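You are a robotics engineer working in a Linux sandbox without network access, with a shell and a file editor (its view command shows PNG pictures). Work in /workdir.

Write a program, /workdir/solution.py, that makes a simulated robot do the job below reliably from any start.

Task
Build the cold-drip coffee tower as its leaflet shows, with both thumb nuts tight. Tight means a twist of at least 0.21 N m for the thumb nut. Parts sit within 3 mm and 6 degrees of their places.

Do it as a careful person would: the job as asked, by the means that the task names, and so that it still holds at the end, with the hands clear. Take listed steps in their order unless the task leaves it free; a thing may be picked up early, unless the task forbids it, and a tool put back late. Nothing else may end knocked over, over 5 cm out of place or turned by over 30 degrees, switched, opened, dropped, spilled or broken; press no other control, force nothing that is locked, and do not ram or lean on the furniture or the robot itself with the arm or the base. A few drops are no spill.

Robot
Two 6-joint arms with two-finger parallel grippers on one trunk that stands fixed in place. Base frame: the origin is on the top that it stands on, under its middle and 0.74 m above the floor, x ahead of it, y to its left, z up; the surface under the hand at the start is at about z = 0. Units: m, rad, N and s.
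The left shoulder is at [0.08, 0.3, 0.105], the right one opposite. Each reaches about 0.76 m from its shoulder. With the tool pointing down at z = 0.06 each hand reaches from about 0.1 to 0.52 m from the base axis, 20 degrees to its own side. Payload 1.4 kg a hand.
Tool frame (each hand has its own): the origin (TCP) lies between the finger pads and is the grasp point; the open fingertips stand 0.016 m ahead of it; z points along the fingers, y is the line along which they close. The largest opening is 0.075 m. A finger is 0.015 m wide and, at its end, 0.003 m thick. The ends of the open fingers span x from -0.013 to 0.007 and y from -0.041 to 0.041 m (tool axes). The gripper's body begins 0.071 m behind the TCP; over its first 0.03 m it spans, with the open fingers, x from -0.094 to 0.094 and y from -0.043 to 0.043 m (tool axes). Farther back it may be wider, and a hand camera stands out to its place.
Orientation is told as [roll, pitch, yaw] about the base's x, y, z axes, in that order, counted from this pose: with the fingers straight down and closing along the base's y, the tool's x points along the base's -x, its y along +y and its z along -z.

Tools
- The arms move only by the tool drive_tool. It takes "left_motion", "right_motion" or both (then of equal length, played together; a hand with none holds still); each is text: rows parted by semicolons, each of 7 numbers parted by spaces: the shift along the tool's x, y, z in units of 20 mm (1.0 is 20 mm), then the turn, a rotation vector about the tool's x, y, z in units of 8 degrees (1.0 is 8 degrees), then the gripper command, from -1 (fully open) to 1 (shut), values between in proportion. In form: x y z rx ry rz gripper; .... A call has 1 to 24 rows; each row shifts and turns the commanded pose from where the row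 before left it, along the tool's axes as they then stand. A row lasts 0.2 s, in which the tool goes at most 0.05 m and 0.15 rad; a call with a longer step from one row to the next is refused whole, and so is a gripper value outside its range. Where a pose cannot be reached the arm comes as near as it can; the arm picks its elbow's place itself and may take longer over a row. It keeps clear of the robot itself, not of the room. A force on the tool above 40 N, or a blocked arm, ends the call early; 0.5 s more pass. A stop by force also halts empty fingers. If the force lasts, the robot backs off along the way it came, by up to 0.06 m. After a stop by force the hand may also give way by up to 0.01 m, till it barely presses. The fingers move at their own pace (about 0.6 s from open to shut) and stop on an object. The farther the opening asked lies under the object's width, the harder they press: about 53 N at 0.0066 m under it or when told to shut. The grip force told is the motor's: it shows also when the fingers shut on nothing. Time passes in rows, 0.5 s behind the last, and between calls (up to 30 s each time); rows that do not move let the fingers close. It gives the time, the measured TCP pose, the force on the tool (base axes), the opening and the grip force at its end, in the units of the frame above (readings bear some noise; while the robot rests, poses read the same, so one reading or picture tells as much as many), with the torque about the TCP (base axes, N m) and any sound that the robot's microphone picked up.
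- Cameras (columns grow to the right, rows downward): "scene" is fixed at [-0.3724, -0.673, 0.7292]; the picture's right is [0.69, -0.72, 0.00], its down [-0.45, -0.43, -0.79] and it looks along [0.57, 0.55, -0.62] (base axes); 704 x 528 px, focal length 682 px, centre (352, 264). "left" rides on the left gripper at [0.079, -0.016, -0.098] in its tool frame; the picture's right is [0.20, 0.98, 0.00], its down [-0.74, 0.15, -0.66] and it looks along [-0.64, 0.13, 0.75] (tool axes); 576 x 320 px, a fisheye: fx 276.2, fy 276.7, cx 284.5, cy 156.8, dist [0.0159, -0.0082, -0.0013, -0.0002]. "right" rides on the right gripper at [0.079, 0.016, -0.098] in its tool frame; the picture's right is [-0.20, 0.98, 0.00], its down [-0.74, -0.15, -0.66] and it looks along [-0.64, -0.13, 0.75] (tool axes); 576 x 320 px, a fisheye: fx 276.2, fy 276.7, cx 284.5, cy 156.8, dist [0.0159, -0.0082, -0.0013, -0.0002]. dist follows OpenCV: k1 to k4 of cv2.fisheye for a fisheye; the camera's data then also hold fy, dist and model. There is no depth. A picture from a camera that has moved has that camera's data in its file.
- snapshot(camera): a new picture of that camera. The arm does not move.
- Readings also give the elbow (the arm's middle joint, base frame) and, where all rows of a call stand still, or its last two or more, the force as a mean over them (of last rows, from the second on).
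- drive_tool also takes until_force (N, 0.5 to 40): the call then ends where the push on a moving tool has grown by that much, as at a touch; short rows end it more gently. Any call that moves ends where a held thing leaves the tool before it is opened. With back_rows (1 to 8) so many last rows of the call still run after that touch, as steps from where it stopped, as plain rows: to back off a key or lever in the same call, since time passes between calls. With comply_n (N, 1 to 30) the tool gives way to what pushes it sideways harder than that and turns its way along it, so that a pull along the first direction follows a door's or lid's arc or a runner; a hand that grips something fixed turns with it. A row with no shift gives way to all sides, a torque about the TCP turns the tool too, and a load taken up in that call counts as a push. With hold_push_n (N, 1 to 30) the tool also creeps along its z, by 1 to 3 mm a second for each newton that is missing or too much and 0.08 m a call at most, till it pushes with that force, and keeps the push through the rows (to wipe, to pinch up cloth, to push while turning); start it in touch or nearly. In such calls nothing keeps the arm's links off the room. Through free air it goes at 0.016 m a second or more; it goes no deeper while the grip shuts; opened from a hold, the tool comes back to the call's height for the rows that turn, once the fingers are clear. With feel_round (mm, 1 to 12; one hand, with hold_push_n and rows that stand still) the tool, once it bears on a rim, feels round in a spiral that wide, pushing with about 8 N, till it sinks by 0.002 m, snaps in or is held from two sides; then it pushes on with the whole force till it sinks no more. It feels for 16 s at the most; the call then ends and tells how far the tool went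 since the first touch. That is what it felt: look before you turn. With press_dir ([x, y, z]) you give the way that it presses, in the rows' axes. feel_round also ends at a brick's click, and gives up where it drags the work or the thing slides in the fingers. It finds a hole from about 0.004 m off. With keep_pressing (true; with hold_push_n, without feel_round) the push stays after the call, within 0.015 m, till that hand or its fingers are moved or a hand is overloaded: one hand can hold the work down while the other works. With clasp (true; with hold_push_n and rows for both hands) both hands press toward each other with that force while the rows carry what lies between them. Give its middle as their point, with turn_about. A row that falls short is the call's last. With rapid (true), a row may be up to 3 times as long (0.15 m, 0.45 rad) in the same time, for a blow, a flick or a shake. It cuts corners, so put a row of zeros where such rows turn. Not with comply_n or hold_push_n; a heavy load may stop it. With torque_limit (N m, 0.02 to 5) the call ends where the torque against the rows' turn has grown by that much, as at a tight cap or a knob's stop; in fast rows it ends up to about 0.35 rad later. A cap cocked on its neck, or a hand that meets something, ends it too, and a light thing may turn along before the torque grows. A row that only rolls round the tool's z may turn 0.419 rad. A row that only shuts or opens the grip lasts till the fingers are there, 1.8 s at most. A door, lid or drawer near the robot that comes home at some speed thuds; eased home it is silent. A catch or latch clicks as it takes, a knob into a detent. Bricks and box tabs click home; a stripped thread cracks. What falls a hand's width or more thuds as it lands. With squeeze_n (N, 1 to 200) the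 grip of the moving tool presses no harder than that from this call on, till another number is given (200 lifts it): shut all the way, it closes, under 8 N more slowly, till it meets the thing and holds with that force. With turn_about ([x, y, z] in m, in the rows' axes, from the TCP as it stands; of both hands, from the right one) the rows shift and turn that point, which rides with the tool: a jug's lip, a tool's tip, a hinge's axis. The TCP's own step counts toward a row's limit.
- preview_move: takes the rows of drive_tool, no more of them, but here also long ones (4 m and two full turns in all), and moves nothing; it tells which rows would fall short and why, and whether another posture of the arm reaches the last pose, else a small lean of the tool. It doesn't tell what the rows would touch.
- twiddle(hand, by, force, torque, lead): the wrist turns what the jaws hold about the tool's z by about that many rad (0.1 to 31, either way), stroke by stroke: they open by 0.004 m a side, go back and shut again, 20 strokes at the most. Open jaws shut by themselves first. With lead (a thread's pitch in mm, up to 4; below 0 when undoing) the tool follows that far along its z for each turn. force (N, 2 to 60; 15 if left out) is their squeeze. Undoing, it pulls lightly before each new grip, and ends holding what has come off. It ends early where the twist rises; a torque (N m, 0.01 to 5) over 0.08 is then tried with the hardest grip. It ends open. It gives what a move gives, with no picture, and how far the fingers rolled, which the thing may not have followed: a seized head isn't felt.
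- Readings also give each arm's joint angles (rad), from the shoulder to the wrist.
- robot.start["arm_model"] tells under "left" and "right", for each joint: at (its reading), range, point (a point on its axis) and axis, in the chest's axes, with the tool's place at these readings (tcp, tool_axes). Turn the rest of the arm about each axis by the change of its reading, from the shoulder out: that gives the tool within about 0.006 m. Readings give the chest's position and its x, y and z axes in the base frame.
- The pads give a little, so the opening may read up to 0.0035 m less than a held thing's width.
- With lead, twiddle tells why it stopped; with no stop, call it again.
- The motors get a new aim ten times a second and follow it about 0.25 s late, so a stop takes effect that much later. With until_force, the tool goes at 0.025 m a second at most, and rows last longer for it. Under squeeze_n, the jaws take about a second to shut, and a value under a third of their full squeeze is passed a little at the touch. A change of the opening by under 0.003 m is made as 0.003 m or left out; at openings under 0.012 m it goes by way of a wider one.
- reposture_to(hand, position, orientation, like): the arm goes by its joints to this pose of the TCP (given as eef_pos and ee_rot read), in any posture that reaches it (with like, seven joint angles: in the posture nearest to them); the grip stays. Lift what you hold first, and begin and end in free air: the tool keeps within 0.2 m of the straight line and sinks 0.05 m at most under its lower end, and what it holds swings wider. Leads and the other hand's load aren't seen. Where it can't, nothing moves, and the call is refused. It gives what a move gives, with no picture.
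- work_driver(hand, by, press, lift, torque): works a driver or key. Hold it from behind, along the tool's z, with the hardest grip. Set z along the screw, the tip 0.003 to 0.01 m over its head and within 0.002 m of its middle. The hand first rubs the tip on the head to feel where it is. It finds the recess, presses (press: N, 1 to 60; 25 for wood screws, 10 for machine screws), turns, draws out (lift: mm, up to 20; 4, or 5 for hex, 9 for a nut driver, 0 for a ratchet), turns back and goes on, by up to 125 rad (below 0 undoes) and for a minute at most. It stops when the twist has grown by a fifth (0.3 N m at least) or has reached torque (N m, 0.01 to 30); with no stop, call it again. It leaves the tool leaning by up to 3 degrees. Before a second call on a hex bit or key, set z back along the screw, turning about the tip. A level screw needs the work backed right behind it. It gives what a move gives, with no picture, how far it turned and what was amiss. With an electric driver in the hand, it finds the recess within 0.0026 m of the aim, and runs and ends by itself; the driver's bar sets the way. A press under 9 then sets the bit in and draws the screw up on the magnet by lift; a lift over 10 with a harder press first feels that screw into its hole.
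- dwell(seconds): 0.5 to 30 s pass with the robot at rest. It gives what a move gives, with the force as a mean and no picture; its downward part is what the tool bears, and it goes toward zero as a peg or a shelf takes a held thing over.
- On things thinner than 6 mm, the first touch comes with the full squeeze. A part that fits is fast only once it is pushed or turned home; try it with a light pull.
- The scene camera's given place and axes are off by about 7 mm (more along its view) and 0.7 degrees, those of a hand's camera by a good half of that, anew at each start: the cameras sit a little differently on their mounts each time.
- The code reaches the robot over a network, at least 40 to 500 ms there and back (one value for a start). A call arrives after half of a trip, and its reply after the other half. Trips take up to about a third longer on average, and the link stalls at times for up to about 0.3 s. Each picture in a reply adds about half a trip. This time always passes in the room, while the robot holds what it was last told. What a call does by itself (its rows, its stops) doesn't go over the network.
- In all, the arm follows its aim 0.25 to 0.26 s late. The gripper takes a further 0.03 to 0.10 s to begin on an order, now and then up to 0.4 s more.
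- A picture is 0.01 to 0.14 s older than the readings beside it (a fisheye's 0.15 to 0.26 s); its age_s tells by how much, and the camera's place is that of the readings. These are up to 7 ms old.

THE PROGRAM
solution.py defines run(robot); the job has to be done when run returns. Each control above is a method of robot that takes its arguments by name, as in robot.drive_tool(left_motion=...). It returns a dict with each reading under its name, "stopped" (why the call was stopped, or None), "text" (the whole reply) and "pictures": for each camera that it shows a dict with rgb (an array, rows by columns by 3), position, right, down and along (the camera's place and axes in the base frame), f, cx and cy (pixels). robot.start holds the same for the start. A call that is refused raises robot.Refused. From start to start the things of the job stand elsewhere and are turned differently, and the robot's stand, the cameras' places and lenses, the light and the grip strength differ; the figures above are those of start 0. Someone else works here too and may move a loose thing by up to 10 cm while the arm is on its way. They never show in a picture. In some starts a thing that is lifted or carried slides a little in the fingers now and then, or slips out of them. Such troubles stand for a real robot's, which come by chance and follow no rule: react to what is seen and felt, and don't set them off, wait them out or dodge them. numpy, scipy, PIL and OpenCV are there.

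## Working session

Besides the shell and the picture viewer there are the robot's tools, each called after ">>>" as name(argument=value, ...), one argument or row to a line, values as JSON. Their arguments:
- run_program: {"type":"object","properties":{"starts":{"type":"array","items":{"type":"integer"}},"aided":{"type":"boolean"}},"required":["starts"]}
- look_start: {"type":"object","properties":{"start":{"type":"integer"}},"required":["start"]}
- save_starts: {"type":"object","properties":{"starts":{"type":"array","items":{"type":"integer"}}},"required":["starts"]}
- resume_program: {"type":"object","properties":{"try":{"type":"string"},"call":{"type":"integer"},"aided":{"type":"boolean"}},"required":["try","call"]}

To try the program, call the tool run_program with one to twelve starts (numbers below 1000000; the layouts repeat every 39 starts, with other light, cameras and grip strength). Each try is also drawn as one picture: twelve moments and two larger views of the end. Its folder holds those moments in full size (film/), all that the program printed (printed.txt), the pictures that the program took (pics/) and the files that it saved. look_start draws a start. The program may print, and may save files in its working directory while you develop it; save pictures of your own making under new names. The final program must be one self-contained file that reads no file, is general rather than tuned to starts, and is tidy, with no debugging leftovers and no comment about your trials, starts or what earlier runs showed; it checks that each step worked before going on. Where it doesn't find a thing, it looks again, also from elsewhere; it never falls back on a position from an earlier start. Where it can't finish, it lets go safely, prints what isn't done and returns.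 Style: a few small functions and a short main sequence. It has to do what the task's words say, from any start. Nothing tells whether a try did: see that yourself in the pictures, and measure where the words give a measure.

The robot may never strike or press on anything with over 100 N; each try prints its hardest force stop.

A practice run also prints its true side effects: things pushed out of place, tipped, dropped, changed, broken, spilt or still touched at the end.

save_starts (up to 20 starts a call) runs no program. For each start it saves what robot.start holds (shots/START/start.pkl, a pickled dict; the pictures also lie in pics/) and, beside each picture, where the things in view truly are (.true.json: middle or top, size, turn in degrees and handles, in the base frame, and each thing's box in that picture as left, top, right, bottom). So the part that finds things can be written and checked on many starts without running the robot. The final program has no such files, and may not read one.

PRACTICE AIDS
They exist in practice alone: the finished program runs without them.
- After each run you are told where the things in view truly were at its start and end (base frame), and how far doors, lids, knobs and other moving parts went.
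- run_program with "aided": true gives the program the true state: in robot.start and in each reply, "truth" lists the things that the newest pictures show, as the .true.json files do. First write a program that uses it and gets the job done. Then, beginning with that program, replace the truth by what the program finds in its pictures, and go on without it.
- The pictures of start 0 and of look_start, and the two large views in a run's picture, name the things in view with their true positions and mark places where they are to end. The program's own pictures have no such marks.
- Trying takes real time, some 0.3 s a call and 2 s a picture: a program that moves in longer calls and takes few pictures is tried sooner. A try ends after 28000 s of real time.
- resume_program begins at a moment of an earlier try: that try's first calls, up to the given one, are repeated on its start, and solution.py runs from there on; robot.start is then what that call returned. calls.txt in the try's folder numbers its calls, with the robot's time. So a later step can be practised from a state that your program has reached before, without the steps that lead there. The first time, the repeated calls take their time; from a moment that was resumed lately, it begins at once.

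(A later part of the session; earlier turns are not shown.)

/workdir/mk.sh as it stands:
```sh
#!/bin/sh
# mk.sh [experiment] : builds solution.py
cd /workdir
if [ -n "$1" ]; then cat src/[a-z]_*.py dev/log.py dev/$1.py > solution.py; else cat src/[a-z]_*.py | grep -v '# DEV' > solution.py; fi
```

```bash
cd /workdir && cat src/i_work.py src/y_job.py src/z_run.py | cut -c1-220
```

```text
# ---------------------------------------------------------------- taking and putting

# Doubts in mm and degrees: of a part in the fingers, in the tool's axes, and of the tower after a touch.
GRIPPED, SLIPPED, JOGGED = (1.5, .3, 1.5, .5, 2, .5), (1.5, .1, 1.5, .2, 2, .2), (1.5, 1.5, .2, .4, .4, .8)
# Where a part is offered to its seat, one try after the other: in mm along the holding camera's view, and across it.
TRIES = [(0, 0), (0, 0), (2, 0), (-2, 0), (0, 2), (0, -2), (4, 0), (-4, 0)]


def park(rig, arm):
    """Takes an arm out of the way; the other one first, if that blocks it."""
    try:
        rig.travel(arm, mirrored(arm, PARK), None if arm.held else SHUT)
    except Trouble:
        for each in rig.other(arm), arm:
            rig.travel(each, mirrored(each, PARK), None if each.held else SHUT)


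def shows(rig, thing):
    """Whether the last pictures showed a thing; as glare can hide its edges, less will do after each setback."""
    return rig.support[thing][1] > .29 / (1 + rig.setbacks / 2)


def confirm(rig, *needed):
    """Makes sure that the last pictures showed the needed things, and that no other keeps failing to show."""
    for thing in rig.loose():
        if thing in needed and rig.support[thing][0] > 50 and not shows(rig, thing) or thing.missed > (40 if thing.holder else 14):
            rig.lose(thing)
            raise Trouble('the %s is not where it was' % thing.kind)


def track(rig, thing, pivot, *arms):
    """Looks at a part that may have slid up or down, or swung about the y axis of a pivot."""
    def catch(views):
        scene = [each for each in rig.things + rig.fixed if each is not thing]
        best = Guess(thing.kind, thing.pose, views, scene)
        if best.views and best.clarity < .5:
            swings = pivot @ spin(1, np.array([0, -.2, .2, -.4, .4])) @ inv(pivot) @ thing.pose
            tries = [Guess(thing.kind, shift(z=z) @ pose, views, scene) for z in np.arange(-.042, .03, .007) for pose in swings]
            tries = [guess for guess in tries if guess.clarity > max(.47, best.clarity + .1) and guess.area > .8 * best.area]
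            best = max([best] + tries, key=lambda guess: guess.clarity)
        if best.clarity > .4 and abs(carry(best.thing.pose, thing.points) - carry(thing.pose, thing.points))[:, 2].mean() > .003:
            thing.local = thing.local @ inv(thing.pose) @ best.thing.pose
            rig.loosen(thing, 1.5, fresh=True)

    rig.look(*arms, first=catch)


def inspect(rig, thing):
    """Settles the pose of a part that was not seen clearly, with close pictures from several sides."""
    arm, views = rig.arms[int(thing.centre[1] < 0)], []
    for heading in np.arange(4) * np.pi / 4:
        with suppress(Trouble):
            park(rig, rig.other(arm))
            rig.travel(arm, vantage(rig, arm, [thing.centre], across=spin(2, heading)[:3, 0], slope=.7), SHUT)
            rig.look(arm, first=views.extend)
        thing.missed = 0
        confirm(rig)
    for view in views:
        view.locate()
    scene = [each for each in rig.things + rig.fixed if each is not thing]
    best = polished(Guess(thing.kind, thing.pose, views, scene), scene, rig.rng)
    if best.support < .3:
        rig.lose(thing)
        raise Trouble('the %s is not where it was' % thing.kind)
    thing.local, thing.unclear = best.thing.pose, False
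    if thing.kind == 'nut' and abs(thing.pose[2, 2]) > .8:
        thing.local = max(thing.pose, flipped(thing), key=lambda pose: bore_shade(views, pose) + .15 * pose[2, 2])
    rig.loosen(thing, 1, fresh=True)


def gripping(arm):
    return abs(arm.width + .001 - arm.grasp.width) < .004


def feel(rig, arm):
    """Makes sure that a held part is still between the fingers."""
    if not gripping(arm):
        thing = arm.held
        rig.lose(thing)
        raise Trouble('the %s is not between the fingers' % thing.kind)


def watch(rig, arm, *others):
    """Measures how a part sits in the fingers; gives how far it has slid since it was taken."""
    feel(rig, arm)
    rig.doubt(arm.held, SLIPPED, inv(arm.held.local))
    track(rig, arm.held, arm.pose, arm, *others)
    step = step_of(arm.held.local @ arm.grasp.pose)
    return np.hypot(norm(step[:3]), .03 * norm(step[3:]))


def fitting(kind):
    """The points of a part, in its own frame, that have to meet the tower exactly."""
    return np.array([[-.075, 0, 0], [.075, 0, 0]] if kind == 'shelf' else [[0, 0, .01 * (kind == 'flask')]])


def threaded(rig, thing):
    x, y, z = carry(inv(rig.one('base').pose) @ thing.pose, fitting(thing.kind)).T
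    return ((np.hypot(abs(x) - .075, y) < .005) & (z < .215)).any()


def reach(rig, grasp, opening):
    """Brings the open fingers round a part, looking again on the way; gives its pose in them once they are shut."""
    _, arm, thing, pose, _ = grasp
    park(rig, rig.other(arm))
    high = solve(arm.stand, backed(thing.pose @ pose, .11))
    if rig.space(arm, [opening])(high) > .012:
        rig.travel(arm, high, opening)
        rig.look(arm)
        confirm(rig)
    rig.travel(arm, solve(arm.stand, backed(thing.pose @ pose, .05)), opening)
    rig.loosen(thing, 1)
    for distance, tolerance in (.04, .002), (0, .001):
        rig.look(arm)
        confirm(rig, thing)
        goal = backed(thing.pose @ pose, distance)
        rig.slide(arm, goal, pace=.6)
        rig.creep(arm, goal, [goal[:3, 3]], tolerance)
    if norm((arm.pose - goal)[:3, 3]) > .005:
        raise Trouble('the hand does not get to the %s' % thing.kind)
    rig.look(arm)
    confirm(rig, thing)
    return nudge(step_of(inv(arm.pose) @ thing.pose @ pose) * [1, 0, 1, 0, 1, 0]) @ inv(pose)


def take(rig, grasp):
    """Grips a part and, unless it is on a rod, lifts it and makes sure that it is well held."""
    arm, thing, gripped = grasp.arm, grasp.thing, reach(rig, grasp, spread(grasp.width))
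    rig.grip(arm, 0, squeeze_n=200)
    thing.rested, arm.held, arm.grasp, thing.holder, thing.local = thing.pose, thing, grasp, arm, gripped
    rig.doubt(thing, GRIPPED, inv(thing.local), fresh=True)
    feel(rig, arm)
    if not threaded(rig, thing):
        rig.slide(arm, shift(z=.035) @ arm.pose, pace=.6, free=False)
    if watch(rig, arm) > .009 or not shows(rig, thing):
        with suppress(Stopped):
            rig.slide(arm, thing.rested @ inv(gripped), pace=.5, free=False, until_force=12)
        release(rig, arm, thing.rested)
        raise Trouble('the %s slid in the fingers' % thing.kind)


def release(rig, arm, pose):
    """Opens the fingers, draws them back and looks whether the part has come to rest in this pose."""
    thing, pivot = arm.held, arm.pose
    rig.grip(arm, spread(arm.grasp.width))
    arm.held, thing.holder, thing.local, thing.missed = None, None, pose, 0
    rig.loosen(thing, 1.2, fresh=True)
    rig.doubt(rig.one('base'), JOGGED)
    rig.retreat(arm, .045)
    track(rig, thing, pivot, *rig.arms)
    confirm(rig, thing)


def way_down(rig, arm, seat):
    """The cost of putting the held part in a seat, the best turn about its axis, and how far above it to let go."""
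    spins, width = turns(seat.kind), arm.grasp.width
    costs, drops = put_costs(lone_space(rig, arm, width, spread(width)), seat.pose @ spins @ inv(arm.held.local), seat)
    return costs.min(), spins[costs.argmin()], drops[costs.argmin()]


def set_down(rig, arm, seats=()):
    """Puts the held part on the board: in one of some seats, or else wherever there is room."""
    thing, as_held = arm.held, nudge(step_of(arm.held.pose) * [0, 0, 0, 1, 1, 1])
    for ways in attitudes(thing.kind)[:1], attitudes(thing.kind), [as_held]:
        seats = [*seats, *sorted(free_seats(rig, thing, ways), key=lambda seat: norm(seat.centre - thing.centre))]
    for seat in seats:
        cost, turn, _ = way_down(rig, arm, seat)
        if cost < np.inf:
            park(rig, rig.other(arm))
            rig.travel(arm, solve(arm.stand, seat.above(.02) @ seat.pose @ turn @ inv(thing.local)))
            watch(rig, arm)
            rig.slide(arm, seat.above(-.001) @ seat.pose @ turn @ inv(thing.local), pace=.4, free=False)
            return release(rig, arm, seat.pose @ turn)
    raise Cramped('no place to set the %s down' % thing.kind)


def enter(rig, arm, seat, turn, drop):
    """Lines the held part up over its seat, with the other camera watching; tells whether it went in."""
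    thing, watcher, base, spots = arm.held, rig.other(arm), seat.holder, fitting(seat.kind)
    entry, aside = max(seat.rim - .011, drop), shift()

    def part(height):
        return aside @ seat.above(height) @ seat.pose @ turn

    def tool(height):
        return part(height) @ inv(thing.local)

    def miss():
        off = carry(inv(part(entry)) @ thing.pose, spots) - spots
        return norm(off[:, :2], axis=1).max(), off[:, 2].max()

    sweep = [tool(seat.rim + .02), tool(seat.rim), tool((seat.rim + drop) / 2), tool(drop), backed(tool(drop), .045)]
    sweep = [each for q in solve(arm.stand, np.array(sweep)) if np.isfinite(q).all() for each in arm.things(q, OPEN)]
    rig.travel(arm, solve(arm.stand, tool(seat.rim + .02)))
    sight = thing.centre - (arm.pose @ arm.camera)[:3, 3]
    facing = spin(2, np.arctan2(sight[1], sight[0]))[:2, :2]
    for offset in TRIES:
        aside = shift(*facing @ offset * MM)
        rig.travel(watcher, vantage(rig, watcher, carry(part(seat.rim), spots), sweep, sight))
        sight = thing.centre - (watcher.pose @ watcher.camera)[:3, 3]
        if watch(rig, arm, watcher) > .016 or not shows(rig, thing):
            return False
        confirm(rig, base)
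        rig.slide(arm, tool(seat.rim + .005), pace=.5)
        if (arm.pose - tool(seat.rim + .005))[2, 3] > .01:
            rig.slide(arm, tool(seat.rim + .035), pace=.5, free=False)
            return False
        for tolerance in .001, .0007:
            rig.creep(arm, tool(seat.rim + .003), carry(part(seat.rim + .003), spots), tolerance)
            rig.look(arm, watcher)
        rig.creep(arm, tool(seat.rim + .003), carry(part(seat.rim + .003), spots), .0018)
        rig.slide(arm, tool(entry - (.005 if seat.kind == 'nut' else .001)), pace=.3, free=False)
        rig.doubt(base, JOGGED)
        watch(rig, arm, watcher)
        beside, above = miss()
        if beside < .003 and above < max(.3 * (seat.rim - entry), .0015):
            thing.local = inv(arm.pose) @ inv(aside) @ thing.pose
            return True
        rig.slide(arm, seat.above(seat.rim + .012 - entry - above) @ arm.pose, pace=.5, free=False)
        rig.doubt(base, JOGGED)
    return False


def put(rig, arm, seat):
    """Puts the held part in its seat in the tower, or back on the board if it does not go in."""
    thing = arm.held
    cost, turn, drop = way_down(rig, arm, seat)
    if threaded(rig, thing):
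        turn = max(turns(seat.kind), key=lambda turn: np.trace(inv(thing.pose) @ seat.pose @ turn))
    elif cost == np.inf or not enter(rig, arm, seat, turn, drop):
        set_down(rig, arm)
        raise Trouble('the %s did not go in' % thing.kind)
    low = seat.above(max(drop, .001)) @ seat.pose @ turn
    if (inv(low) @ thing.pose)[2, 3] > .002:
        rig.slide(arm, low @ inv(thing.local), pace=.8, free=False)
        rig.doubt(seat.holder, JOGGED)
        watch(rig, arm, rig.other(arm))
        if not threaded(rig, thing):
            rig.creep(arm, low @ inv(thing.local), [low[:3, 3]], .0008)
    release(rig, arm, seat.pose @ turn)


def sits(thing, seat, beside=.0026, above=.002):
    """Whether a part is in a seat; a nut may be anywhere on the thread."""
    local = inv(seat.pose) @ thing.pose
    x, y, z = (carry(local, fitting(seat.kind)) - fitting(seat.kind) * np.sign(local[0, 0]) ** [1, 0, 0]).T
    return thing.kind == seat.kind and np.hypot(x, y).max() < beside and local[2, 2] > np.cos(5 * DEG) and (
        -.0095 < z[0] < .003 if seat.kind == 'nut' else abs(z).max() < above)


def mount(rig, step):
    """Makes one try at getting a part into its seat; gives the part if it is there."""
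    seat = seat_of(rig, step)
    parts = [thing for thing in rig.things if thing.kind == step.kind and thing.holder is not seat.holder]
    if not any(arm.held for arm in rig.arms) and not any(sits(thing, seat) for thing in parts):
        parts = [thing for thing in parts if threaded(rig, thing)] or parts
        for thing in parts:
            if thing.unclear:
                inspect(rig, thing)
        grasp = best_grasps(rig, parts, seat)[0]
        if grasp.cost == np.inf:
            grasp, stopover = detour(rig, parts, seat)
            take(rig, grasp)
            return set_down(rig, grasp.arm, [stopover])
        take(rig, grasp)
    for arm in rig.arms:
        if arm.held:
            put(rig, arm, seat)
    for thing in parts:
        if sits(thing, seat):
            rig.fasten(thing, seat.holder)
            return thing
    raise Trouble('the %s does not sit right' % step.kind)


# ---------------------------------------------------------------- the job

def look_around(rig):
    """Pictures from all round by each empty hand, from other places each time."""
    views = []
    for arm in rig.arms:
        if not arm.held:
            park(rig, rig.other(arm))
            for q in mirrored(arm, SURVEY + rig.rng.normal(0, .12, SURVEY.shape)):
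                if rig.space(arm, [SHUT])(q) > .02:
                    rig.travel(arm, q, SHUT)
                    views.append(rig.snap(arm))
            park(rig, arm)
    return views


def search(rig, views):
    """Looks in the views for the things whose places are not known, the large ones first."""
    if rig.things:
        rig.absorb(views)
    for kinds, needs in (['board'], [.1]), (['leaflet', 'base'], [.4, .33]), (SHAPES, [.48, .36]):
        for thing in rig.loose():
            if thing.kind in kinds and rig.support[thing][0] > 60 and rig.support[thing][1] < (.2 if thing.holder else .3):
                rig.lose(thing)
        for need in needs:
            if any(thing.kind in kinds for thing in rig.lost) and find(rig, views, kinds, need):
                rig.absorb(views, 6)


def take_stock(rig):
    """Calibrates the arms and the cameras' colours, and finds the things on the table."""
    views = rig.survey()
    rig.covariance = 4 * calibrate(rig.arms, views)
    for arm in rig.arms:
        arm.gains = balance([view for view in views if view.arm is arm])
    rig.lost = [Thing(kind, shift()) for kind in ['board', 'leaflet', 'base'] + [step.kind for step in STEPS]]
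    search(rig, views)


def back_off(rig, arm):
    """Opens an empty hand and draws it away from whatever is near."""
    if arm.opening < SHUT:
        rig.grip(arm, min(arm.width + .016, OPEN))
    here, there = rig.space(arm)(solve(arm.stand, np.array([arm.pose, backed(arm.pose, .04)])))
    if here < .005 or there > .005 and arm.opening > SHUT:
        rig.retreat(arm, .04)


def recover(rig):
    """Gets the hands clear after a setback, and looks for whatever has gone missing."""
    for arm in rig.arms:
        if arm.held and not gripping(arm):
            rig.lose(arm.held)
        if not arm.held:
            back_off(rig, arm)
    if rig.lost:
        search(rig, look_around(rig))
    if rig.lost:
        raise Trouble('the %s is not in sight' % rig.lost[0].kind)


def persist(rig, action, subject):
    """Repeats an action till it gives a result, with narrower margins where it lacks room."""
    rig.caution = 1.
    for rig.setbacks in range(14):
        try:
            if rig.setbacks or rig.lost:
                recover(rig)
            result = action(rig, subject)
            if result:
                return result
        except (Trouble, ValueError) as trouble:
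            print('Setback at the %s: %s.' % (subject.kind, trouble))
            rig.caution = max(0, rig.caution - .25 * isinstance(trouble, Cramped))
    raise Trouble('too many setbacks at the %s' % subject.kind)


def build(rig):
    """Takes the steps in their order, and one again if its part leaves the tower before a shelf covers its seat."""
    for _ in range(2 * len(STEPS)):
        covered = max([STEPS.index(step) for step in rig.mounted if step.kind == 'shelf'], default=0)
        for step in [step for step in STEPS[covered:] if step not in rig.mounted][:1]:
            part = persist(rig, mount, step)
            rig.mounted[step] = persist(rig, screw, part) if step.kind == 'nut' else part


def review(rig):
    """Looks the tower over with both hands."""
    base = rig.one('base')
    for part in rig.mounted.values():
        rig.loosen(part, .5)
        part.missed = 0
    for height in .22, .1:
        for arm in rig.arms:
            park(rig, rig.other(arm))
            rig.travel(arm, vantage(rig, arm, carry(base.pose, np.array([[-.075, 0, height], [.075, 0, height]])), across=base.pose[:3, 0]), SHUT)
            rig.look(arm)


def centre(rig, vessel, insert):
    """Shifts a vessel in its seat, so that it and the part that rests in it share their play about the tower's axis."""
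    cost, arm, _, _, width = grasp = easiest_grasp(rig, vessel, True)
    if cost == np.inf:
        raise Trouble('no way to take the %s' % vessel.kind)
    gripped, base = reach(rig, grasp, width + .012), rig.one('base').pose
    goal = base @ shift(*-(off_axis(rig, vessel) + off_axis(rig, insert)) / 2, .0015) @ inv(base) @ vessel.pose @ inv(gripped)
    rig.grip(arm, 0, squeeze_n=15)
    rig.creep(arm, goal, [goal[:3, 3]], .0005)
    rig.grip(arm, width + .012)
    rig.retreat(arm, .045)
    rig.doubt(rig.one('base'), JOGGED)
    for part in vessel, insert:
        rig.doubt(part, (1.5, 1.5, .1, .1, .1, .1))
    rig.look(arm)


def finish(rig):
    """Centres the parts that have crept aside while the tower shook."""
    review(rig)
    for step in [step for step in STEPS if step.within] * 3:
        if step in rig.mounted and .0017 < norm(off_axis(rig, rig.mounted[step])) < .006:
            try:
                centre(rig, rig.one(step.within), rig.mounted[step])
            except Trouble as trouble:
                print('Setback at the %s: %s.' % (step.within, trouble))
                for arm in rig.arms:
                    back_off(rig, arm)
            review(rig)


def done(rig, step):
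    """Whether the part of a step was last seen in its place."""
    part = rig.mounted.get(step)
    return part and part.missed < 14 and sits(part, seat_of(rig, step._replace(within=None)), .003 if step.within else .005, .005)


def withdraw(rig, arm):
    """Lets go of any part where it cannot fall, and takes the arm out of the way."""
    try:
        if arm.held and not threaded(rig, arm.held):
            set_down(rig, arm)
        arm.held = None
        back_off(rig, arm)
        park(rig, arm)
    except (Trouble, ValueError) as trouble:
        print('The %s arm stays where it is: %s.' % (arm.name, trouble))


def run(robot):
    rig = Rig(robot)
    try:
        take_stock(rig)
        build(rig)
        finish(rig)
    except (Trouble, ValueError) as trouble:
        print('Giving up: %s.' % trouble)
    for arm in rig.arms:
        withdraw(rig, arm)
    undone = [step.kind for step in STEPS if not done(rig, step)]
    print('Not done: %s.' % ', '.join(undone) if undone else 'The tower is built.')
```

```bash
cd /workdir && export OMP_NUM_THREADS=1 OPENBLAS_NUM_THREADS=1 && ./mk.sh && rm -rf src_025 && cp -r src src_025 && cp solution.py solution_025.py && python3 -c "import solution; print('ok')" && wc -l solution.py && grep -n -i -E "DEV|truth|open\(|pickle|say\(|trial|start [0-9]|imwrite|imread" solution.py | head; sed -n 1,40p solution.py; df -h /workdir | tail -1; free -m | head -2
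```

```text
ok
2047 solution.py
"""Builds the cold-drip coffee tower of the leaflet with two arms and their hand cameras.

A survey calibrates the arms and finds the parts. A Kalman filter then keeps the arms' errors and
every pose up to date from the outlines seen in each picture, and each step is planned against
those poses, carried out and checked by eye. Poses are 4 x 4 matrices; units are m, rad and N.
"""
from collections import namedtuple
from contextlib import suppress
from functools import cached_property, lru_cache
from itertools import islice, product

import cv2
import numpy as np
from scipy import ndimage, sparse
from scipy.linalg import block_diag
from scipy.optimize import nnls
from scipy.spatial import ConvexHull
from scipy.spatial.transform import Rotation

MM = 1e-3
DEG = np.pi / 180
norm = np.linalg.norm
inv = np.linalg.inv


class Trouble(Exception):
    """A step did not work."""


class Stopped(Trouble):
    """A move ended early."""


class Cramped(Trouble):
    """There is too little room for a step."""


# ---------------------------------------------------------------- poses and kinematics

def shift(x=0., y=0., z=0.):
/dev/vda        252G   21G   61G  26% /
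               total        used        free      shared  buff/cache   available
Mem:            3984         470        3216          13         593        3514
```

>>> run_program(
  starts=[273,281,283,288,291,292,294,298,299,300,301],
  aided=false,
)

```text
start 273: the program ran to its end; ended at 2079 s after 1167 calls; force stops 0; side effects: none; picture: runs/025_start273/film.png
truly, at the start (base frame, m): tower base middle [0.348, -0.119, 0.12], turned -98.0 degrees; coffee carafe middle [0.433, 0.224, 0.043], turned 56.0 degrees; spacer tube middle [0.223, -0.311, 0.05], turned -90.0 degrees; spacer tube middle [0.288, -0.311, 0.05], turned -90.0 degrees; spacer tube middle [0.223, -0.371, 0.05], turned -90.0 degrees; spacer tube middle [0.288, -0.371, 0.05], turned -90.0 degrees; tower shelf middle [0.161, 0.088, 0.015], turned 65.0 degrees; tower shelf middle [0.305, 0.119, 0.015], turned -90.0 degrees; grounds cylinder middle [0.19, -0.133, 0.037], turned 173.0 degrees; coffee strainer middle [0.245, 0.249, 0.033], turned 80.0 degrees; water flask middle [0.475, -0.162, 0.05], turned -31.0 degrees; flask lid middle [0.367, -0.435, 0.025], turned -104.0 degrees; thumb nut middle [0.165, -0.503, 0.017], turned -111.0 degrees; thumb nut middle [0.393, -0.266, 0.017], turned 155.0 degrees; blue work board middle [0.322, -0.141, 0.016], turned -90.0 degrees; coffee tower leaflet middle [0.603, 0.17, 0.133], turned -90.0 degrees
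truly, at the end (base frame, m): tower base middle [0.349, -0.119, 0.12], turned -98.0 degrees; coffee carafe middle [0.347, -0.119, 0.069], turned -70.0 degrees; spacer tube middle [0.338, -0.193, 0.076], turned -63.0 degrees; spacer tube middle [0.36, -0.044, 0.076], turned -141.0 degrees; spacer tube middle [0.36, -0.044, 0.166], turned 9.0 degrees; spacer tube middle [0.338, -0.193, 0.166], turned 17.0 degrees; tower shelf middle [0.349, -0.119, 0.211], turned 82.0 degrees; tower shelf middle [0.349, -0.119, 0.121], turned -98.0 degrees; grounds cylinder middle [0.348, -0.118, 0.137], turned 180.0 degrees; coffee strainer middle [0.35, -0.118, 0.153], turned 1.0 degrees; water flask middle [0.35, -0.118, 0.234], turned -78.0 degrees; flask lid middle [0.35, -0.118, 0.281], turned 20.0 degrees; thumb nut middle [0.338, -0.193, 0.223], turned -26.0 degrees; thumb nut middle [0.36, -0.044, 0.223], turned 76.0 degrees
Setback at the grounds: the grounds is not where it was.
The tower is built.

start 281: the program ran to its end; ended at 1575 s after 953 calls; force stops 0; side effects: none; picture: runs/025_start281/film.png
truly, at the start (base frame, m): tower base middle [0.272, -0.126, 0.12], turned -52.0 degrees; coffee carafe middle [0.393, 0.114, 0.043], turned 81.0 degrees; spacer tube middle [0.235, -0.28, 0.05], turned -90.0 degrees; spacer tube middle [0.3, -0.28, 0.05], turned -90.0 degrees; spacer tube middle [0.235, -0.34, 0.05], turned -90.0 degrees; spacer tube middle [0.3, -0.34, 0.05], turned -90.0 degrees; tower shelf middle [0.162, 0.086, 0.014], turned -13.0 degrees; tower shelf middle [0.288, 0.264, 0.015], turned 41.0 degrees; grounds cylinder middle [0.44, -0.111, 0.037], turned 138.0 degrees; coffee strainer middle [0.448, 0.28,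 0.033], turned 149.0 degrees; water flask middle [0.226, -0.48, 0.05], turned -178.0 degrees; flask lid middle [0.411, -0.381, 0.025], turned -141.0 degrees; thumb nut middle [0.445, -0.488, 0.017], turned -123.0 degrees; thumb nut middle [0.432, -0.185, 0.017], turned -2.0 degrees; blue work board middle [0.335, -0.11, 0.016], turned -90.0 degrees; coffee tower leaflet middle [0.603, 0.17, 0.133], turned -90.0 degrees
truly, at the end (base frame, m): tower base middle [0.271, -0.126, 0.12], turned -53.0 degrees; coffee carafe middle [0.272, -0.125, 0.069], turned -125.0 degrees; spacer tube middle [0.225, -0.067, 0.076], turned -98.0 degrees; spacer tube middle [0.317, -0.186, 0.166], turned -159.0 degrees; spacer tube middle [0.317, -0.186, 0.076], turned -85.0 degrees; spacer tube middle [0.225, -0.067, 0.166], turned -95.0 degrees; tower shelf middle [0.27, -0.126, 0.211], turned -53.0 degrees; tower shelf middle [0.271, -0.126, 0.121], turned -53.0 degrees; grounds cylinder middle [0.271, -0.128, 0.137], turned 147.0 degrees; coffee strainer middle [0.271, -0.128, 0.153], turned 115.0 degrees; water flask middle [0.271, -0.126, 0.234], turned -82.0 degrees; flask lid middle [0.272, -0.126, 0.281], turned -80.0 degrees; thumb nut middle [0.317, -0.186, 0.223], turned -6.0 degrees; thumb nut middle [0.226, -0.066, 0.223], turned 96.0 degrees
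The tower is built.

start 283: the program ran to its end; ended at 2218 s after 1109 calls; force stops 0; side effects: none; picture: runs/025_start283/film.png
truly, at the start (base frame, m): tower base middle [0.305, -0.088, 0.12], turned -73.0 degrees; coffee carafe middle [0.429, 0.086, 0.043], turned -16.0 degrees; spacer tube middle [0.202, -0.234, 0.05], turned -93.0 degrees; spacer tube middle [0.267, -0.237, 0.05], turned -93.0 degrees; spacer tube middle [0.199, -0.294, 0.05], turned -93.0 degrees; spacer tube middle [0.264, -0.297, 0.05], turned -93.0 degrees; tower shelf middle [0.207, 0.197, 0.015], turned -93.0 degrees; tower shelf middle [0.307, 0.192, 0.015], turned -93.0 degrees; grounds cylinder middle [0.169, 0.057, 0.037], turned -150.0 degrees; coffee strainer middle [0.418, 0.211, 0.033], turned 116.0 degrees; water flask middle [0.167, -0.447, 0.05], turned -14.0 degrees; flask lid middle [0.455, -0.118, 0.025], turned 100.0 degrees; thumb nut middle [0.293, -0.363, 0.017], turned 13.0 degrees; thumb nut middle [0.438, -0.382, 0.017], turned -95.0 degrees; coffee tower leaflet middle [0.603, 0.17, 0.133], turned -90.0 degrees; blue work board middle [0.31, -0.069, 0.016], turned -93.0 degrees
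truly, at the end (base frame, m): tower base middle [0.302, -0.087, 0.12], turned -75.0 degrees; coffee carafe middle [0.3, -0.088, 0.069], turned 21.0 degrees; spacer tube middle [0.283, -0.015, 0.076], turned -99.0 degrees; spacer tube middle [0.322, -0.16, 0.076], turned -90.0 degrees; spacer tube middle [0.322, -0.16, 0.166], turned 7.0 degrees; spacer tube middle [0.282, -0.015, 0.166], turned 20.0 degrees; tower shelf middle [0.301, -0.088, 0.211], turned -75.0 degrees; tower shelf middle [0.302, -0.087, 0.121], turned -75.0 degrees; grounds cylinder middle [0.302, -0.086, 0.137], turned -124.0 degrees; coffee strainer middle [0.303, -0.087, 0.153], turned 64.0 degrees; water flask middle [0.3, -0.088, 0.234], turned 129.0 degrees; flask lid middle [0.301, -0.088, 0.281], turned 56.0 degrees; thumb nut middle [0.321, -0.16, 0.223], turned -37.0 degrees; thumb nut middle [0.282, -0.015, 0.223], turned 30.0 degrees
The tower is built.

start 288: the program ran to its end; ended at 2163 s after 1075 calls; force stops 0; side effects: none; picture: runs/025_start288/film.png
truly, at the start (base frame, m): tower base middle [0.195, -0.1, 0.12], turned 110.0 degrees; coffee carafe middle [0.361, -0.063, 0.043], turned 72.0 degrees; spacer tube middle [0.211, -0.298, 0.05], turned -88.0 degrees; spacer tube middle [0.276, -0.296, 0.05], turned -88.0 degrees; spacer tube middle [0.213, -0.358, 0.05], turned -88.0 degrees; spacer tube middle [0.278, -0.356, 0.05], turned -88.0 degrees; tower shelf middle [0.165, 0.2, 0.015], turned 90.0 degrees; tower shelf middle [0.282, 0.134, 0.015], turned -88.0 degrees; grounds cylinder middle [0.284, 0.275, 0.037], turned -65.0 degrees; coffee strainer middle [0.397, 0.23, 0.033], turned 30.0 degrees; water flask middle [0.435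, -0.168, 0.05], turned 24.0 degrees; flask lid middle [0.329, -0.522, 0.025], turned -118.0 degrees; thumb nut middle [0.281, -0.437, 0.017], turned 93.0 degrees; thumb nut middle [0.161, -0.483, 0.017], turned 43.0 degrees; blue work board middle [0.306, -0.125, 0.016], turned -88.0 degrees; coffee tower leaflet middle [0.603, 0.17, 0.133], turned -90.0 degrees
truly, at the end (base frame, m): tower base middle [0.193, -0.1, 0.12], turned 109.0 degrees; coffee carafe middle [0.194, -0.1, 0.069], turned -48.0 degrees; spacer tube middle [0.217, -0.171, 0.166], turned -104.0 degrees; spacer tube middle [0.168, -0.03, 0.076], turned -80.0 degrees; spacer tube middle [0.168, -0.029, 0.166], turned 17.0 degrees; spacer tube middle [0.217, -0.172, 0.076], turned -11.0 degrees; tower shelf middle [0.192, -0.1, 0.211], turned 109.0 degrees; tower shelf middle [0.192, -0.1, 0.121], turned -71.0 degrees; grounds cylinder middle [0.192, -0.099, 0.137], turned -177.0 degrees; coffee strainer middle [0.193, -0.1, 0.153], turned -57.0 degrees; water flask middle [0.194, -0.1, 0.234], turned -17.0 degrees; flask lid middle [0.193, -0.101, 0.281], turned -107.0 degrees; thumb nut middle [0.217, -0.171, 0.223], turned 110.0 degrees; thumb nut middle [0.168, -0.029, 0.223], turned -159.0 degrees
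The tower is built.

start 291: the program ran to its end; ended at 2048 s after 1147 calls; force stops 0; side effects: none; picture: runs/025_start291/film.png
truly, at the start (base frame, m): tower base middle [0.289, -0.056, 0.12], turned -91.0 degrees; coffee carafe middle [0.167, -0.018, 0.043], turned -36.0 degrees; spacer tube middle [0.221, -0.225, 0.05], turned -91.0 degrees; spacer tube middle [0.286, -0.226, 0.05], turned -91.0 degrees; spacer tube middle [0.221, -0.285, 0.05], turned -91.0 degrees; spacer tube middle [0.286, -0.286, 0.05], turned -91.0 degrees; tower shelf middle [0.211, 0.188, 0.015], turned -86.0 degrees; tower shelf middle [0.312, 0.204, 0.015], turned -91.0 degrees; grounds cylinder middle [0.296, 0.352, 0.037], turned 13.0 degrees; coffee strainer middle [0.421, 0.13, 0.033], turned -143.0 degrees; water flask middle [0.325, -0.36, 0.05], turned -172.0 degrees; flask lid middle [0.476, -0.246, 0.025], turned -78.0 degrees; thumb nut middle [0.41, -0.456, 0.017], turned -16.0 degrees; thumb nut middle [0.41, -0.157, 0.017], turned -9.0 degrees; coffee tower leaflet middle [0.603, 0.22, 0.133], turned -90.0 degrees; blue work board middle [0.324, -0.056, 0.016], turned -91.0 degrees
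truly, at the end (base frame, m): tower base middle [0.288, -0.056, 0.12], turned -91.0 degrees; coffee carafe middle [0.287, -0.056, 0.069], turned -147.0 degrees; spacer tube middle [0.288, -0.131, 0.076], turned -85.0 degrees; spacer tube middle [0.29, 0.019, 0.076], turned -137.0 degrees; spacer tube middle [0.29, 0.02, 0.166], turned -83.0 degrees; spacer tube middle [0.288, -0.13, 0.166], turned -128.0 degrees; tower shelf middle [0.289, -0.056, 0.121], turned -91.0 degrees; tower shelf middle [0.288, -0.055, 0.211], turned -91.0 degrees; grounds cylinder middle [0.288, -0.054, 0.137], turned -163.0 degrees; coffee strainer middle [0.289, -0.055, 0.153], turned 130.0 degrees; water flask middle [0.288, -0.054, 0.234], turned -61.0 degrees; flask lid middle [0.288, -0.054, 0.281], turned -13.0 degrees; thumb nut middle [0.287, -0.131, 0.223], turned 50.0 degrees; thumb nut middle [0.29, 0.019, 0.223], turned 23.0 degrees
Setback at the nut: stopped in row 7 (right hand): the held thing left the tool; the commanded pose is now the measured one.
Setback at the flask: the flask is not where it was.
The tower is built.

start 292: the program ran to its end; ended at 1957 s after 1155 calls; force stops 0; side effects: none; picture: runs/025_start292/film.png
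truly, at the start (base frame, m): tower base middle [0.33, -0.071, 0.12], turned 14.0 degrees; coffee carafe middle [0.444, 0.159, 0.043], turned 33.0 degrees; spacer tube middle [0.235, -0.18, 0.05], turned -90.0 degrees; spacer tube middle [0.3, -0.18, 0.05], turned -90.0 degrees; spacer tube middle [0.235, -0.24, 0.05], turned -90.0 degrees; spacer tube middle [0.3, -0.24, 0.05], turned -90.0 degrees; tower shelf middle [0.224, 0.325, 0.015], turned -88.0 degrees; tower shelf middle [0.32, 0.25, 0.015], turned -90.0 degrees; grounds cylinder middle [0.395, 0.06, 0.037], turned -58.0 degrees; coffee strainer middle [0.453, 0.366, 0.033], turned 45.0 degrees; water flask middle [0.274, 0.088, 0.05], turned 174.0 degrees; flask lid middle [0.383, -0.4, 0.025], turned -91.0 degrees; thumb nut middle [0.171, -0.227, 0.017], turned -178.0 degrees; thumb nut middle [0.496, -0.141, 0.017], turned -34.0 degrees; coffee tower leaflet middle [0.603, 0.27, 0.133], turned -90.0 degrees; blue work board middle [0.335, -0.01, 0.016], turned -90.0 degrees
truly, at the end (base frame, m): tower base middle [0.33, -0.07, 0.12], turned 14.0 degrees; coffee carafe middle [0.329, -0.069, 0.069], turned -3.0 degrees; spacer tube middle [0.257, -0.089, 0.076], turned -69.0 degrees; spacer tube middle [0.258, -0.088, 0.166], turned -48.0 degrees; spacer tube middle [0.403, -0.053, 0.076], turned -50.0 degrees; spacer tube middle [0.403, -0.053, 0.166], turned 1.0 degrees; tower shelf middle [0.33, -0.07, 0.211], turned 14.0 degrees; tower shelf middle [0.33, -0.071, 0.121], turned -166.0 degrees; grounds cylinder middle [0.33, -0.07, 0.137], turned -91.0 degrees; coffee strainer middle [0.331, -0.071, 0.153], turned -113.0 degrees; water flask middle [0.33, -0.071, 0.234], turned -155.0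 degrees; flask lid middle [0.329, -0.071, 0.281], turned -37.0 degrees; thumb nut middle [0.403, -0.052, 0.223], turned 107.0 degrees; thumb nut middle [0.257, -0.089, 0.223], turned -82.0 degrees
Setback at the nut: no way to take the nut.
The tower is built.

start 294: the program ran to its end; ended at 1870 s after 1064 calls; force stops 0; side effects: none; picture: runs/025_start294/film.png
truly, at the start (base frame, m): tower base middle [0.294, -0.1, 0.12], turned -90.0 degrees; coffee carafe middle [0.405, -0.082, 0.043], turned 107.0 degrees; spacer tube middle [0.228, -0.27, 0.05], turned -90.0 degrees; spacer tube middle [0.293, -0.27, 0.05], turned -90.0 degrees; spacer tube middle [0.227, -0.33, 0.05], turned -90.0 degrees; spacer tube middle [0.292, -0.33, 0.05], turned -90.0 degrees; tower shelf middle [0.213, 0.141, 0.015], turned 91.0 degrees; tower shelf middle [0.316, 0.16, 0.015], turned -90.0 degrees; grounds cylinder middle [0.406, 0.064, 0.037], turned -169.0 degrees; coffee strainer middle [0.312, 0.31, 0.033], turned 69.0 degrees; water flask middle [0.312, -0.48, 0.05], turned -29.0 degrees; flask lid middle [0.463, -0.385, 0.025], turned 106.0 degrees; thumb nut middle [0.167, -0.148, 0.017], turned 150.0 degrees; thumb nut middle [0.446, -0.165, 0.017], turned 111.0 degrees; blue work board middle [0.329, -0.1, 0.016], turned -90.0 degrees; coffee tower leaflet middle [0.603, 0.17, 0.133], turned -90.0 degrees
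truly, at the end (base frame, m): tower base middle [0.294, -0.1, 0.12], turned -91.0 degrees; coffee carafe middle [0.294, -0.099, 0.069], turned -172.0 degrees; spacer tube middle [0.294, -0.175, 0.076], turned -50.0 degrees; spacer tube middle [0.294, -0.025, 0.076], turned -141.0 degrees; spacer tube middle [0.295, -0.024, 0.166], turned 9.0 degrees; spacer tube middle [0.293, -0.175, 0.166], turned 24.0 degrees; tower shelf middle [0.294, -0.1, 0.211], turned 89.0 degrees; tower shelf middle [0.294, -0.1, 0.121], turned -91.0 degrees; grounds cylinder middle [0.293, -0.1, 0.137], turned 179.0 degrees; coffee strainer middle [0.293, -0.1, 0.153], turned 53.0 degrees; water flask middle [0.294, -0.1, 0.234], turned 87.0 degrees; flask lid middle [0.294, -0.1, 0.281], turned 175.0 degrees; thumb nut middle [0.293, -0.175, 0.223], turned 176.0 degrees; thumb nut middle [0.295, -0.025, 0.223], turned 101.0 degrees
The tower is built.

start 298: the program ran to its end; ended at 2009 s after 1037 calls; force stops 0; side effects: none; picture: runs/025_start298/film.png
truly, at the start (base frame, m): tower base middle [0.219, -0.067, 0.12], turned 49.0 degrees; coffee carafe middle [0.434, 0.087, 0.043], turned -169.0 degrees; spacer tube middle [0.235, -0.28, 0.05], turned -90.0 degrees; spacer tube middle [0.3, -0.28, 0.05], turned -90.0 degrees; spacer tube middle [0.235, -0.34, 0.05], turned -90.0 degrees; spacer tube middle [0.3, -0.34, 0.05], turned -90.0 degrees; tower shelf middle [0.172, 0.17, 0.015], turned 101.0 degrees; tower shelf middle [0.332, 0.222, 0.015], turned 81.0 degrees; grounds cylinder middle [0.404, -0.103, 0.037], turned 167.0 degrees; coffee strainer middle [0.446, 0.319, 0.033], turned 129.0 degrees; water flask middle [0.473, -0.366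, 0.05], turned 0.0 degrees; flask lid middle [0.367, -0.399, 0.025], turned 158.0 degrees; thumb nut middle [0.194, -0.438, 0.017], turned -114.0 degrees; thumb nut middle [0.305, -0.478, 0.017], turned -111.0 degrees; blue work board middle [0.335, -0.11, 0.016], turned -90.0 degrees; coffee tower leaflet middle [0.603, 0.17, 0.133], turned -90.0 degrees
truly, at the end (base frame, m): tower base middle [0.219, -0.066, 0.12], turned 48.0 degrees; coffee carafe middle [0.219, -0.065, 0.069], turned -116.0 degrees; spacer tube middle [0.17, -0.123, 0.076], turned -43.0 degrees; spacer tube middle [0.269, -0.011, 0.166], turned -119.0 degrees; spacer tube middle [0.27, -0.011, 0.076], turned 18.0 degrees; spacer tube middle [0.17, -0.122, 0.166], turned -61.0 degrees; tower shelf middle [0.219, -0.067, 0.121], turned 48.0 degrees; tower shelf middle [0.22, -0.066, 0.211], turned 48.0 degrees; grounds cylinder middle [0.221, -0.067, 0.137], turned 114.0 degrees; coffee strainer middle [0.222, -0.068, 0.153], turned -39.0 degrees; water flask middle [0.22, -0.067, 0.234], turned 22.0 degrees; flask lid middle [0.219, -0.067, 0.281], turned 179.0 degrees; thumb nut middle [0.169, -0.122, 0.223], turned -119.0 degrees
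Setback at the carafe: the shelf is not where it was.
The tower is built.

start 299: the program ran to its end; ended at 1564 s after 969 calls; force stops 0; side effects: none; picture: runs/025_start299/film.png
truly, at the start (base frame, m): tower base middle [0.228, -0.057, 0.12], turned -21.0 degrees; coffee carafe middle [0.41, 0.184, 0.043], turned 112.0 degrees; spacer tube middle [0.223, -0.225, 0.05], turned -91.0 degrees; spacer tube middle [0.288, -0.226, 0.05], turned -91.0 degrees; spacer tube middle [0.222, -0.285, 0.05], turned -91.0 degrees; spacer tube middle [0.287, -0.286, 0.05], turned -91.0 degrees; tower shelf middle [0.162, 0.141, 0.015], turned -177.0 degrees; tower shelf middle [0.192, 0.289, 0.015], turned 91.0 degrees; grounds cylinder middle [0.397, -0.091, 0.037], turned -117.0 degrees; coffee strainer middle [0.448, 0.359, 0.033], turned 98.0 degrees; water flask middle [0.329, -0.346, 0.05], turned 88.0 degrees; flask lid middle [0.464, -0.185, 0.025], turned 91.0 degrees; thumb nut middle [0.242, -0.428, 0.017], turned 64.0 degrees; thumb nut middle [0.219, -0.368, 0.017], turned -176.0 degrees; coffee tower leaflet middle [0.603, 0.27, 0.133], turned -90.0 degrees; blue work board middle [0.326, -0.056, 0.016], turned -91.0 degrees
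truly, at the end (base frame, m): tower base middle [0.228, -0.056, 0.12], turned -21.0 degrees; coffee carafe middle [0.229, -0.054, 0.069], turned 59.0 degrees; spacer tube middle [0.159, -0.029, 0.076], turned -162.0 degrees; spacer tube middle [0.298, -0.083, 0.076], turned -109.0 degrees; spacer tube middle [0.298, -0.083, 0.166], turned -18.0 degrees; spacer tube middle [0.158, -0.029, 0.166], turned -13.0 degrees; tower shelf middle [0.228, -0.055, 0.121], turned -21.0 degrees; tower shelf middle [0.228, -0.056, 0.211], turned -21.0 degrees; grounds cylinder middle [0.228, -0.055, 0.137], turned -101.0 degrees; coffee strainer middle [0.229, -0.055, 0.153], turned -43.0 degrees; water flask middle [0.228, -0.055, 0.234], turned 164.0 degrees; flask lid middle [0.228, -0.055, 0.281], turned 89.0 degrees; thumb nut middle [0.298, -0.083, 0.223], turned 150.0 degrees; thumb nut middle [0.158, -0.029, 0.223], turned -22.0 degrees
The tower is built.

start 300: the program ran to its end; ended at 2004 s after 1253 calls; force stops 0; side effects: none; picture: runs/025_start300/film.png
truly, at the start (base frame, m): tower base middle [0.294, 0.077, 0.12], turned -89.0 degrees; coffee carafe middle [0.437, -0.005, 0.043], turned 157.0 degrees; spacer tube middle [0.231, -0.093, 0.05], turned -89.0 degrees; spacer tube middle [0.296, -0.093, 0.05], turned -89.0 degrees; spacer tube middle [0.232, -0.153, 0.05], turned -89.0 degrees; spacer tube middle [0.297, -0.153, 0.05], turned -89.0 degrees; tower shelf middle [0.212, 0.337, 0.015], turned -89.0 degrees; tower shelf middle [0.31, 0.317, 0.015], turned -93.0 degrees; grounds cylinder middle [0.415, 0.279, 0.037], turned 108.0 degrees; coffee strainer middle [0.42, 0.507, 0.033], turned -7.0 degrees; water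 flask middle [0.193, 0.025, 0.05], turned -81.0 degrees; flask lid middle [0.176, -0.123, 0.025], turned 81.0 degrees; thumb nut middle [0.473, -0.205, 0.017], turned 1.0 degrees; thumb nut middle [0.394, -0.199, 0.017], turned -164.0 degrees; coffee tower leaflet middle [0.603, 0.37, 0.133], turned -90.0 degrees; blue work board middle [0.329, 0.078, 0.016], turned -89.0 degrees
truly, at the end (base frame, m): tower base middle [0.294, 0.078, 0.12], turned -89.0 degrees; coffee carafe middle [0.293, 0.078, 0.069], turned -152.0 degrees; spacer tube middle [0.296, 0.003, 0.076], turned 23.0 degrees; spacer tube middle [0.295, 0.003, 0.166], turned -64.0 degrees; spacer tube middle [0.293, 0.153, 0.166], turned -79.0 degrees; spacer tube middle [0.293, 0.153, 0.076], turned -150.0 degrees; tower shelf middle [0.294, 0.077, 0.211], turned -89.0 degrees; tower shelf middle [0.293, 0.078, 0.121], turned -89.0 degrees; grounds cylinder middle [0.294, 0.078, 0.137], turned 51.0 degrees; coffee strainer middle [0.295, 0.078, 0.153], turned -65.0 degrees; water flask middle [0.293, 0.078, 0.234], turned -64.0 degrees; flask lid middle [0.293, 0.078, 0.281], turned 46.0 degrees; thumb nut middle [0.295, 0.003, 0.223], turned 57.0 degrees; thumb nut middle [0.293, 0.153, 0.223], turned 172.0 degrees
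The tower is built.

start 301: the program ran to its end; ended at 1788 s after 1097 calls; force stops 0; side effects: none; picture: runs/025_start301/film.png
truly, at the start (base frame, m): tower base middle [0.364, -0.086, 0.12], turned 150.0 degrees; coffee carafe middle [0.387, 0.083, 0.043], turned -89.0 degrees; spacer tube middle [0.225, -0.271, 0.05], turned -89.0 degrees; spacer tube middle [0.29, -0.27, 0.05], turned -89.0 degrees; spacer tube middle [0.227, -0.331, 0.05], turned -89.0 degrees; spacer tube middle [0.292, -0.33, 0.05], turned -89.0 degrees; tower shelf middle [0.175, 0.151, 0.015], turned 61.0 degrees; tower shelf middle [0.3, 0.161, 0.015], turned -89.0 degrees; grounds cylinder middle [0.409, 0.159, 0.037], turned 5.0 degrees; coffee strainer middle [0.399, 0.241, 0.033], turned 177.0 degrees; water flask middle [0.179, -0.464, 0.05], turned -104.0 degrees; flask lid middle [0.471, -0.236, 0.025], turned 143.0 degrees; thumb nut middle [0.329, -0.34, 0.017], turned -176.0 degrees; thumb nut middle [0.389, -0.449, 0.017], turned -132.0 degrees; coffee tower leaflet middle [0.603, 0.17, 0.133], turned -90.0 degrees; blue work board middle [0.321, -0.099, 0.016], turned -89.0 degrees
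truly, at the end (base frame, m): tower base middle [0.364, -0.086, 0.12], turned 150.0 degrees; coffee carafe middle [0.364, -0.085, 0.069], turned 107.0 degrees; spacer tube middle [0.428, -0.124, 0.076], turned -80.0 degrees; spacer tube middle [0.299, -0.049, 0.076], turned -41.0 degrees; spacer tube middle [0.428, -0.124, 0.166], turned -12.0 degrees; spacer tube middle [0.299, -0.049, 0.166], turned -85.0 degrees; tower shelf middle [0.364, -0.086, 0.121], turned -30.0 degrees; tower shelf middle [0.363, -0.087, 0.211], turned -30.0 degrees; grounds cylinder middle [0.364, -0.086, 0.137], turned 35.0 degrees; coffee strainer middle [0.363, -0.087, 0.153], turned 152.0 degrees; water flask middle [0.364, -0.086, 0.234], turned -68.0 degrees; flask lid middle [0.365, -0.086, 0.281], turned 147.0 degrees; thumb nut middle [0.299, -0.049, 0.223], turned -76.0 degrees; thumb nut middle [0.429, -0.124, 0.223], turned -105.0 degrees
Setback at the nut: the nut is not where it was.
The tower is built.
```

```bash
cd /workdir && cmp solution.py solution_025.py && echo same && ls runs/025_start298 runs/025_start298/film && ls runs/025_start298/pics | tail -8 && cat runs/025_start298/printed.txt && tail -30 runs/025_start298/calls.txt | cut -c1-150
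```

```text
same
runs/025_start298:
calls.txt
film
film.png
pics
printed.txt
solution.py

runs/025_start298/film:
00_0s.png
01_46s.png
02_149s.png
03_211s.png
04_343s.png
05_477s.png
06_730s.png
07_1008s.png
08_1250s.png
09_1461s.png
10_1800s.png
11_2009s.png
975_left.json
975_left.png
984_left.json
984_left.png
986_left.json
986_left.png
998_left.json
998_left.png
Setback at the carafe: the shelf is not where it was.
The tower is built.
1008 1926.5 s snapshot
1009 1928.9 s drive_tool
1010 1929.2 s snapshot
1011 1929.7 s snapshot
1012 1931.4 s drive_tool
1013 1933.7 s drive_tool
1014 1934.0 s snapshot
1015 1934.5 s snapshot
1016 1936.2 s drive_tool
1017 1941.9 s drive_tool
1018 1942.9 s drive_tool
1019 1947.1 s drive_tool
1020 1947.5 s snapshot
1021 1953.5 s drive_tool
1022 1956.3 s drive_tool
1023 1962.1 s drive_tool
1024 1964.8 s drive_tool
1025 1965.1 s snapshot
1026 1971.1 s drive_tool
1027 1973.7 s drive_tool
1028 1979.6 s drive_tool
1029 1982.3 s drive_tool
1030 1982.7 s snapshot
1031 1988.8 s drive_tool
1032 1991.4 s drive_tool
1033 1997.4 s drive_tool
1034 1999.8 s drive_tool
1035 2000.2 s snapshot
1036 2006.2 s drive_tool
1037 2008.6 s drive_tool
```

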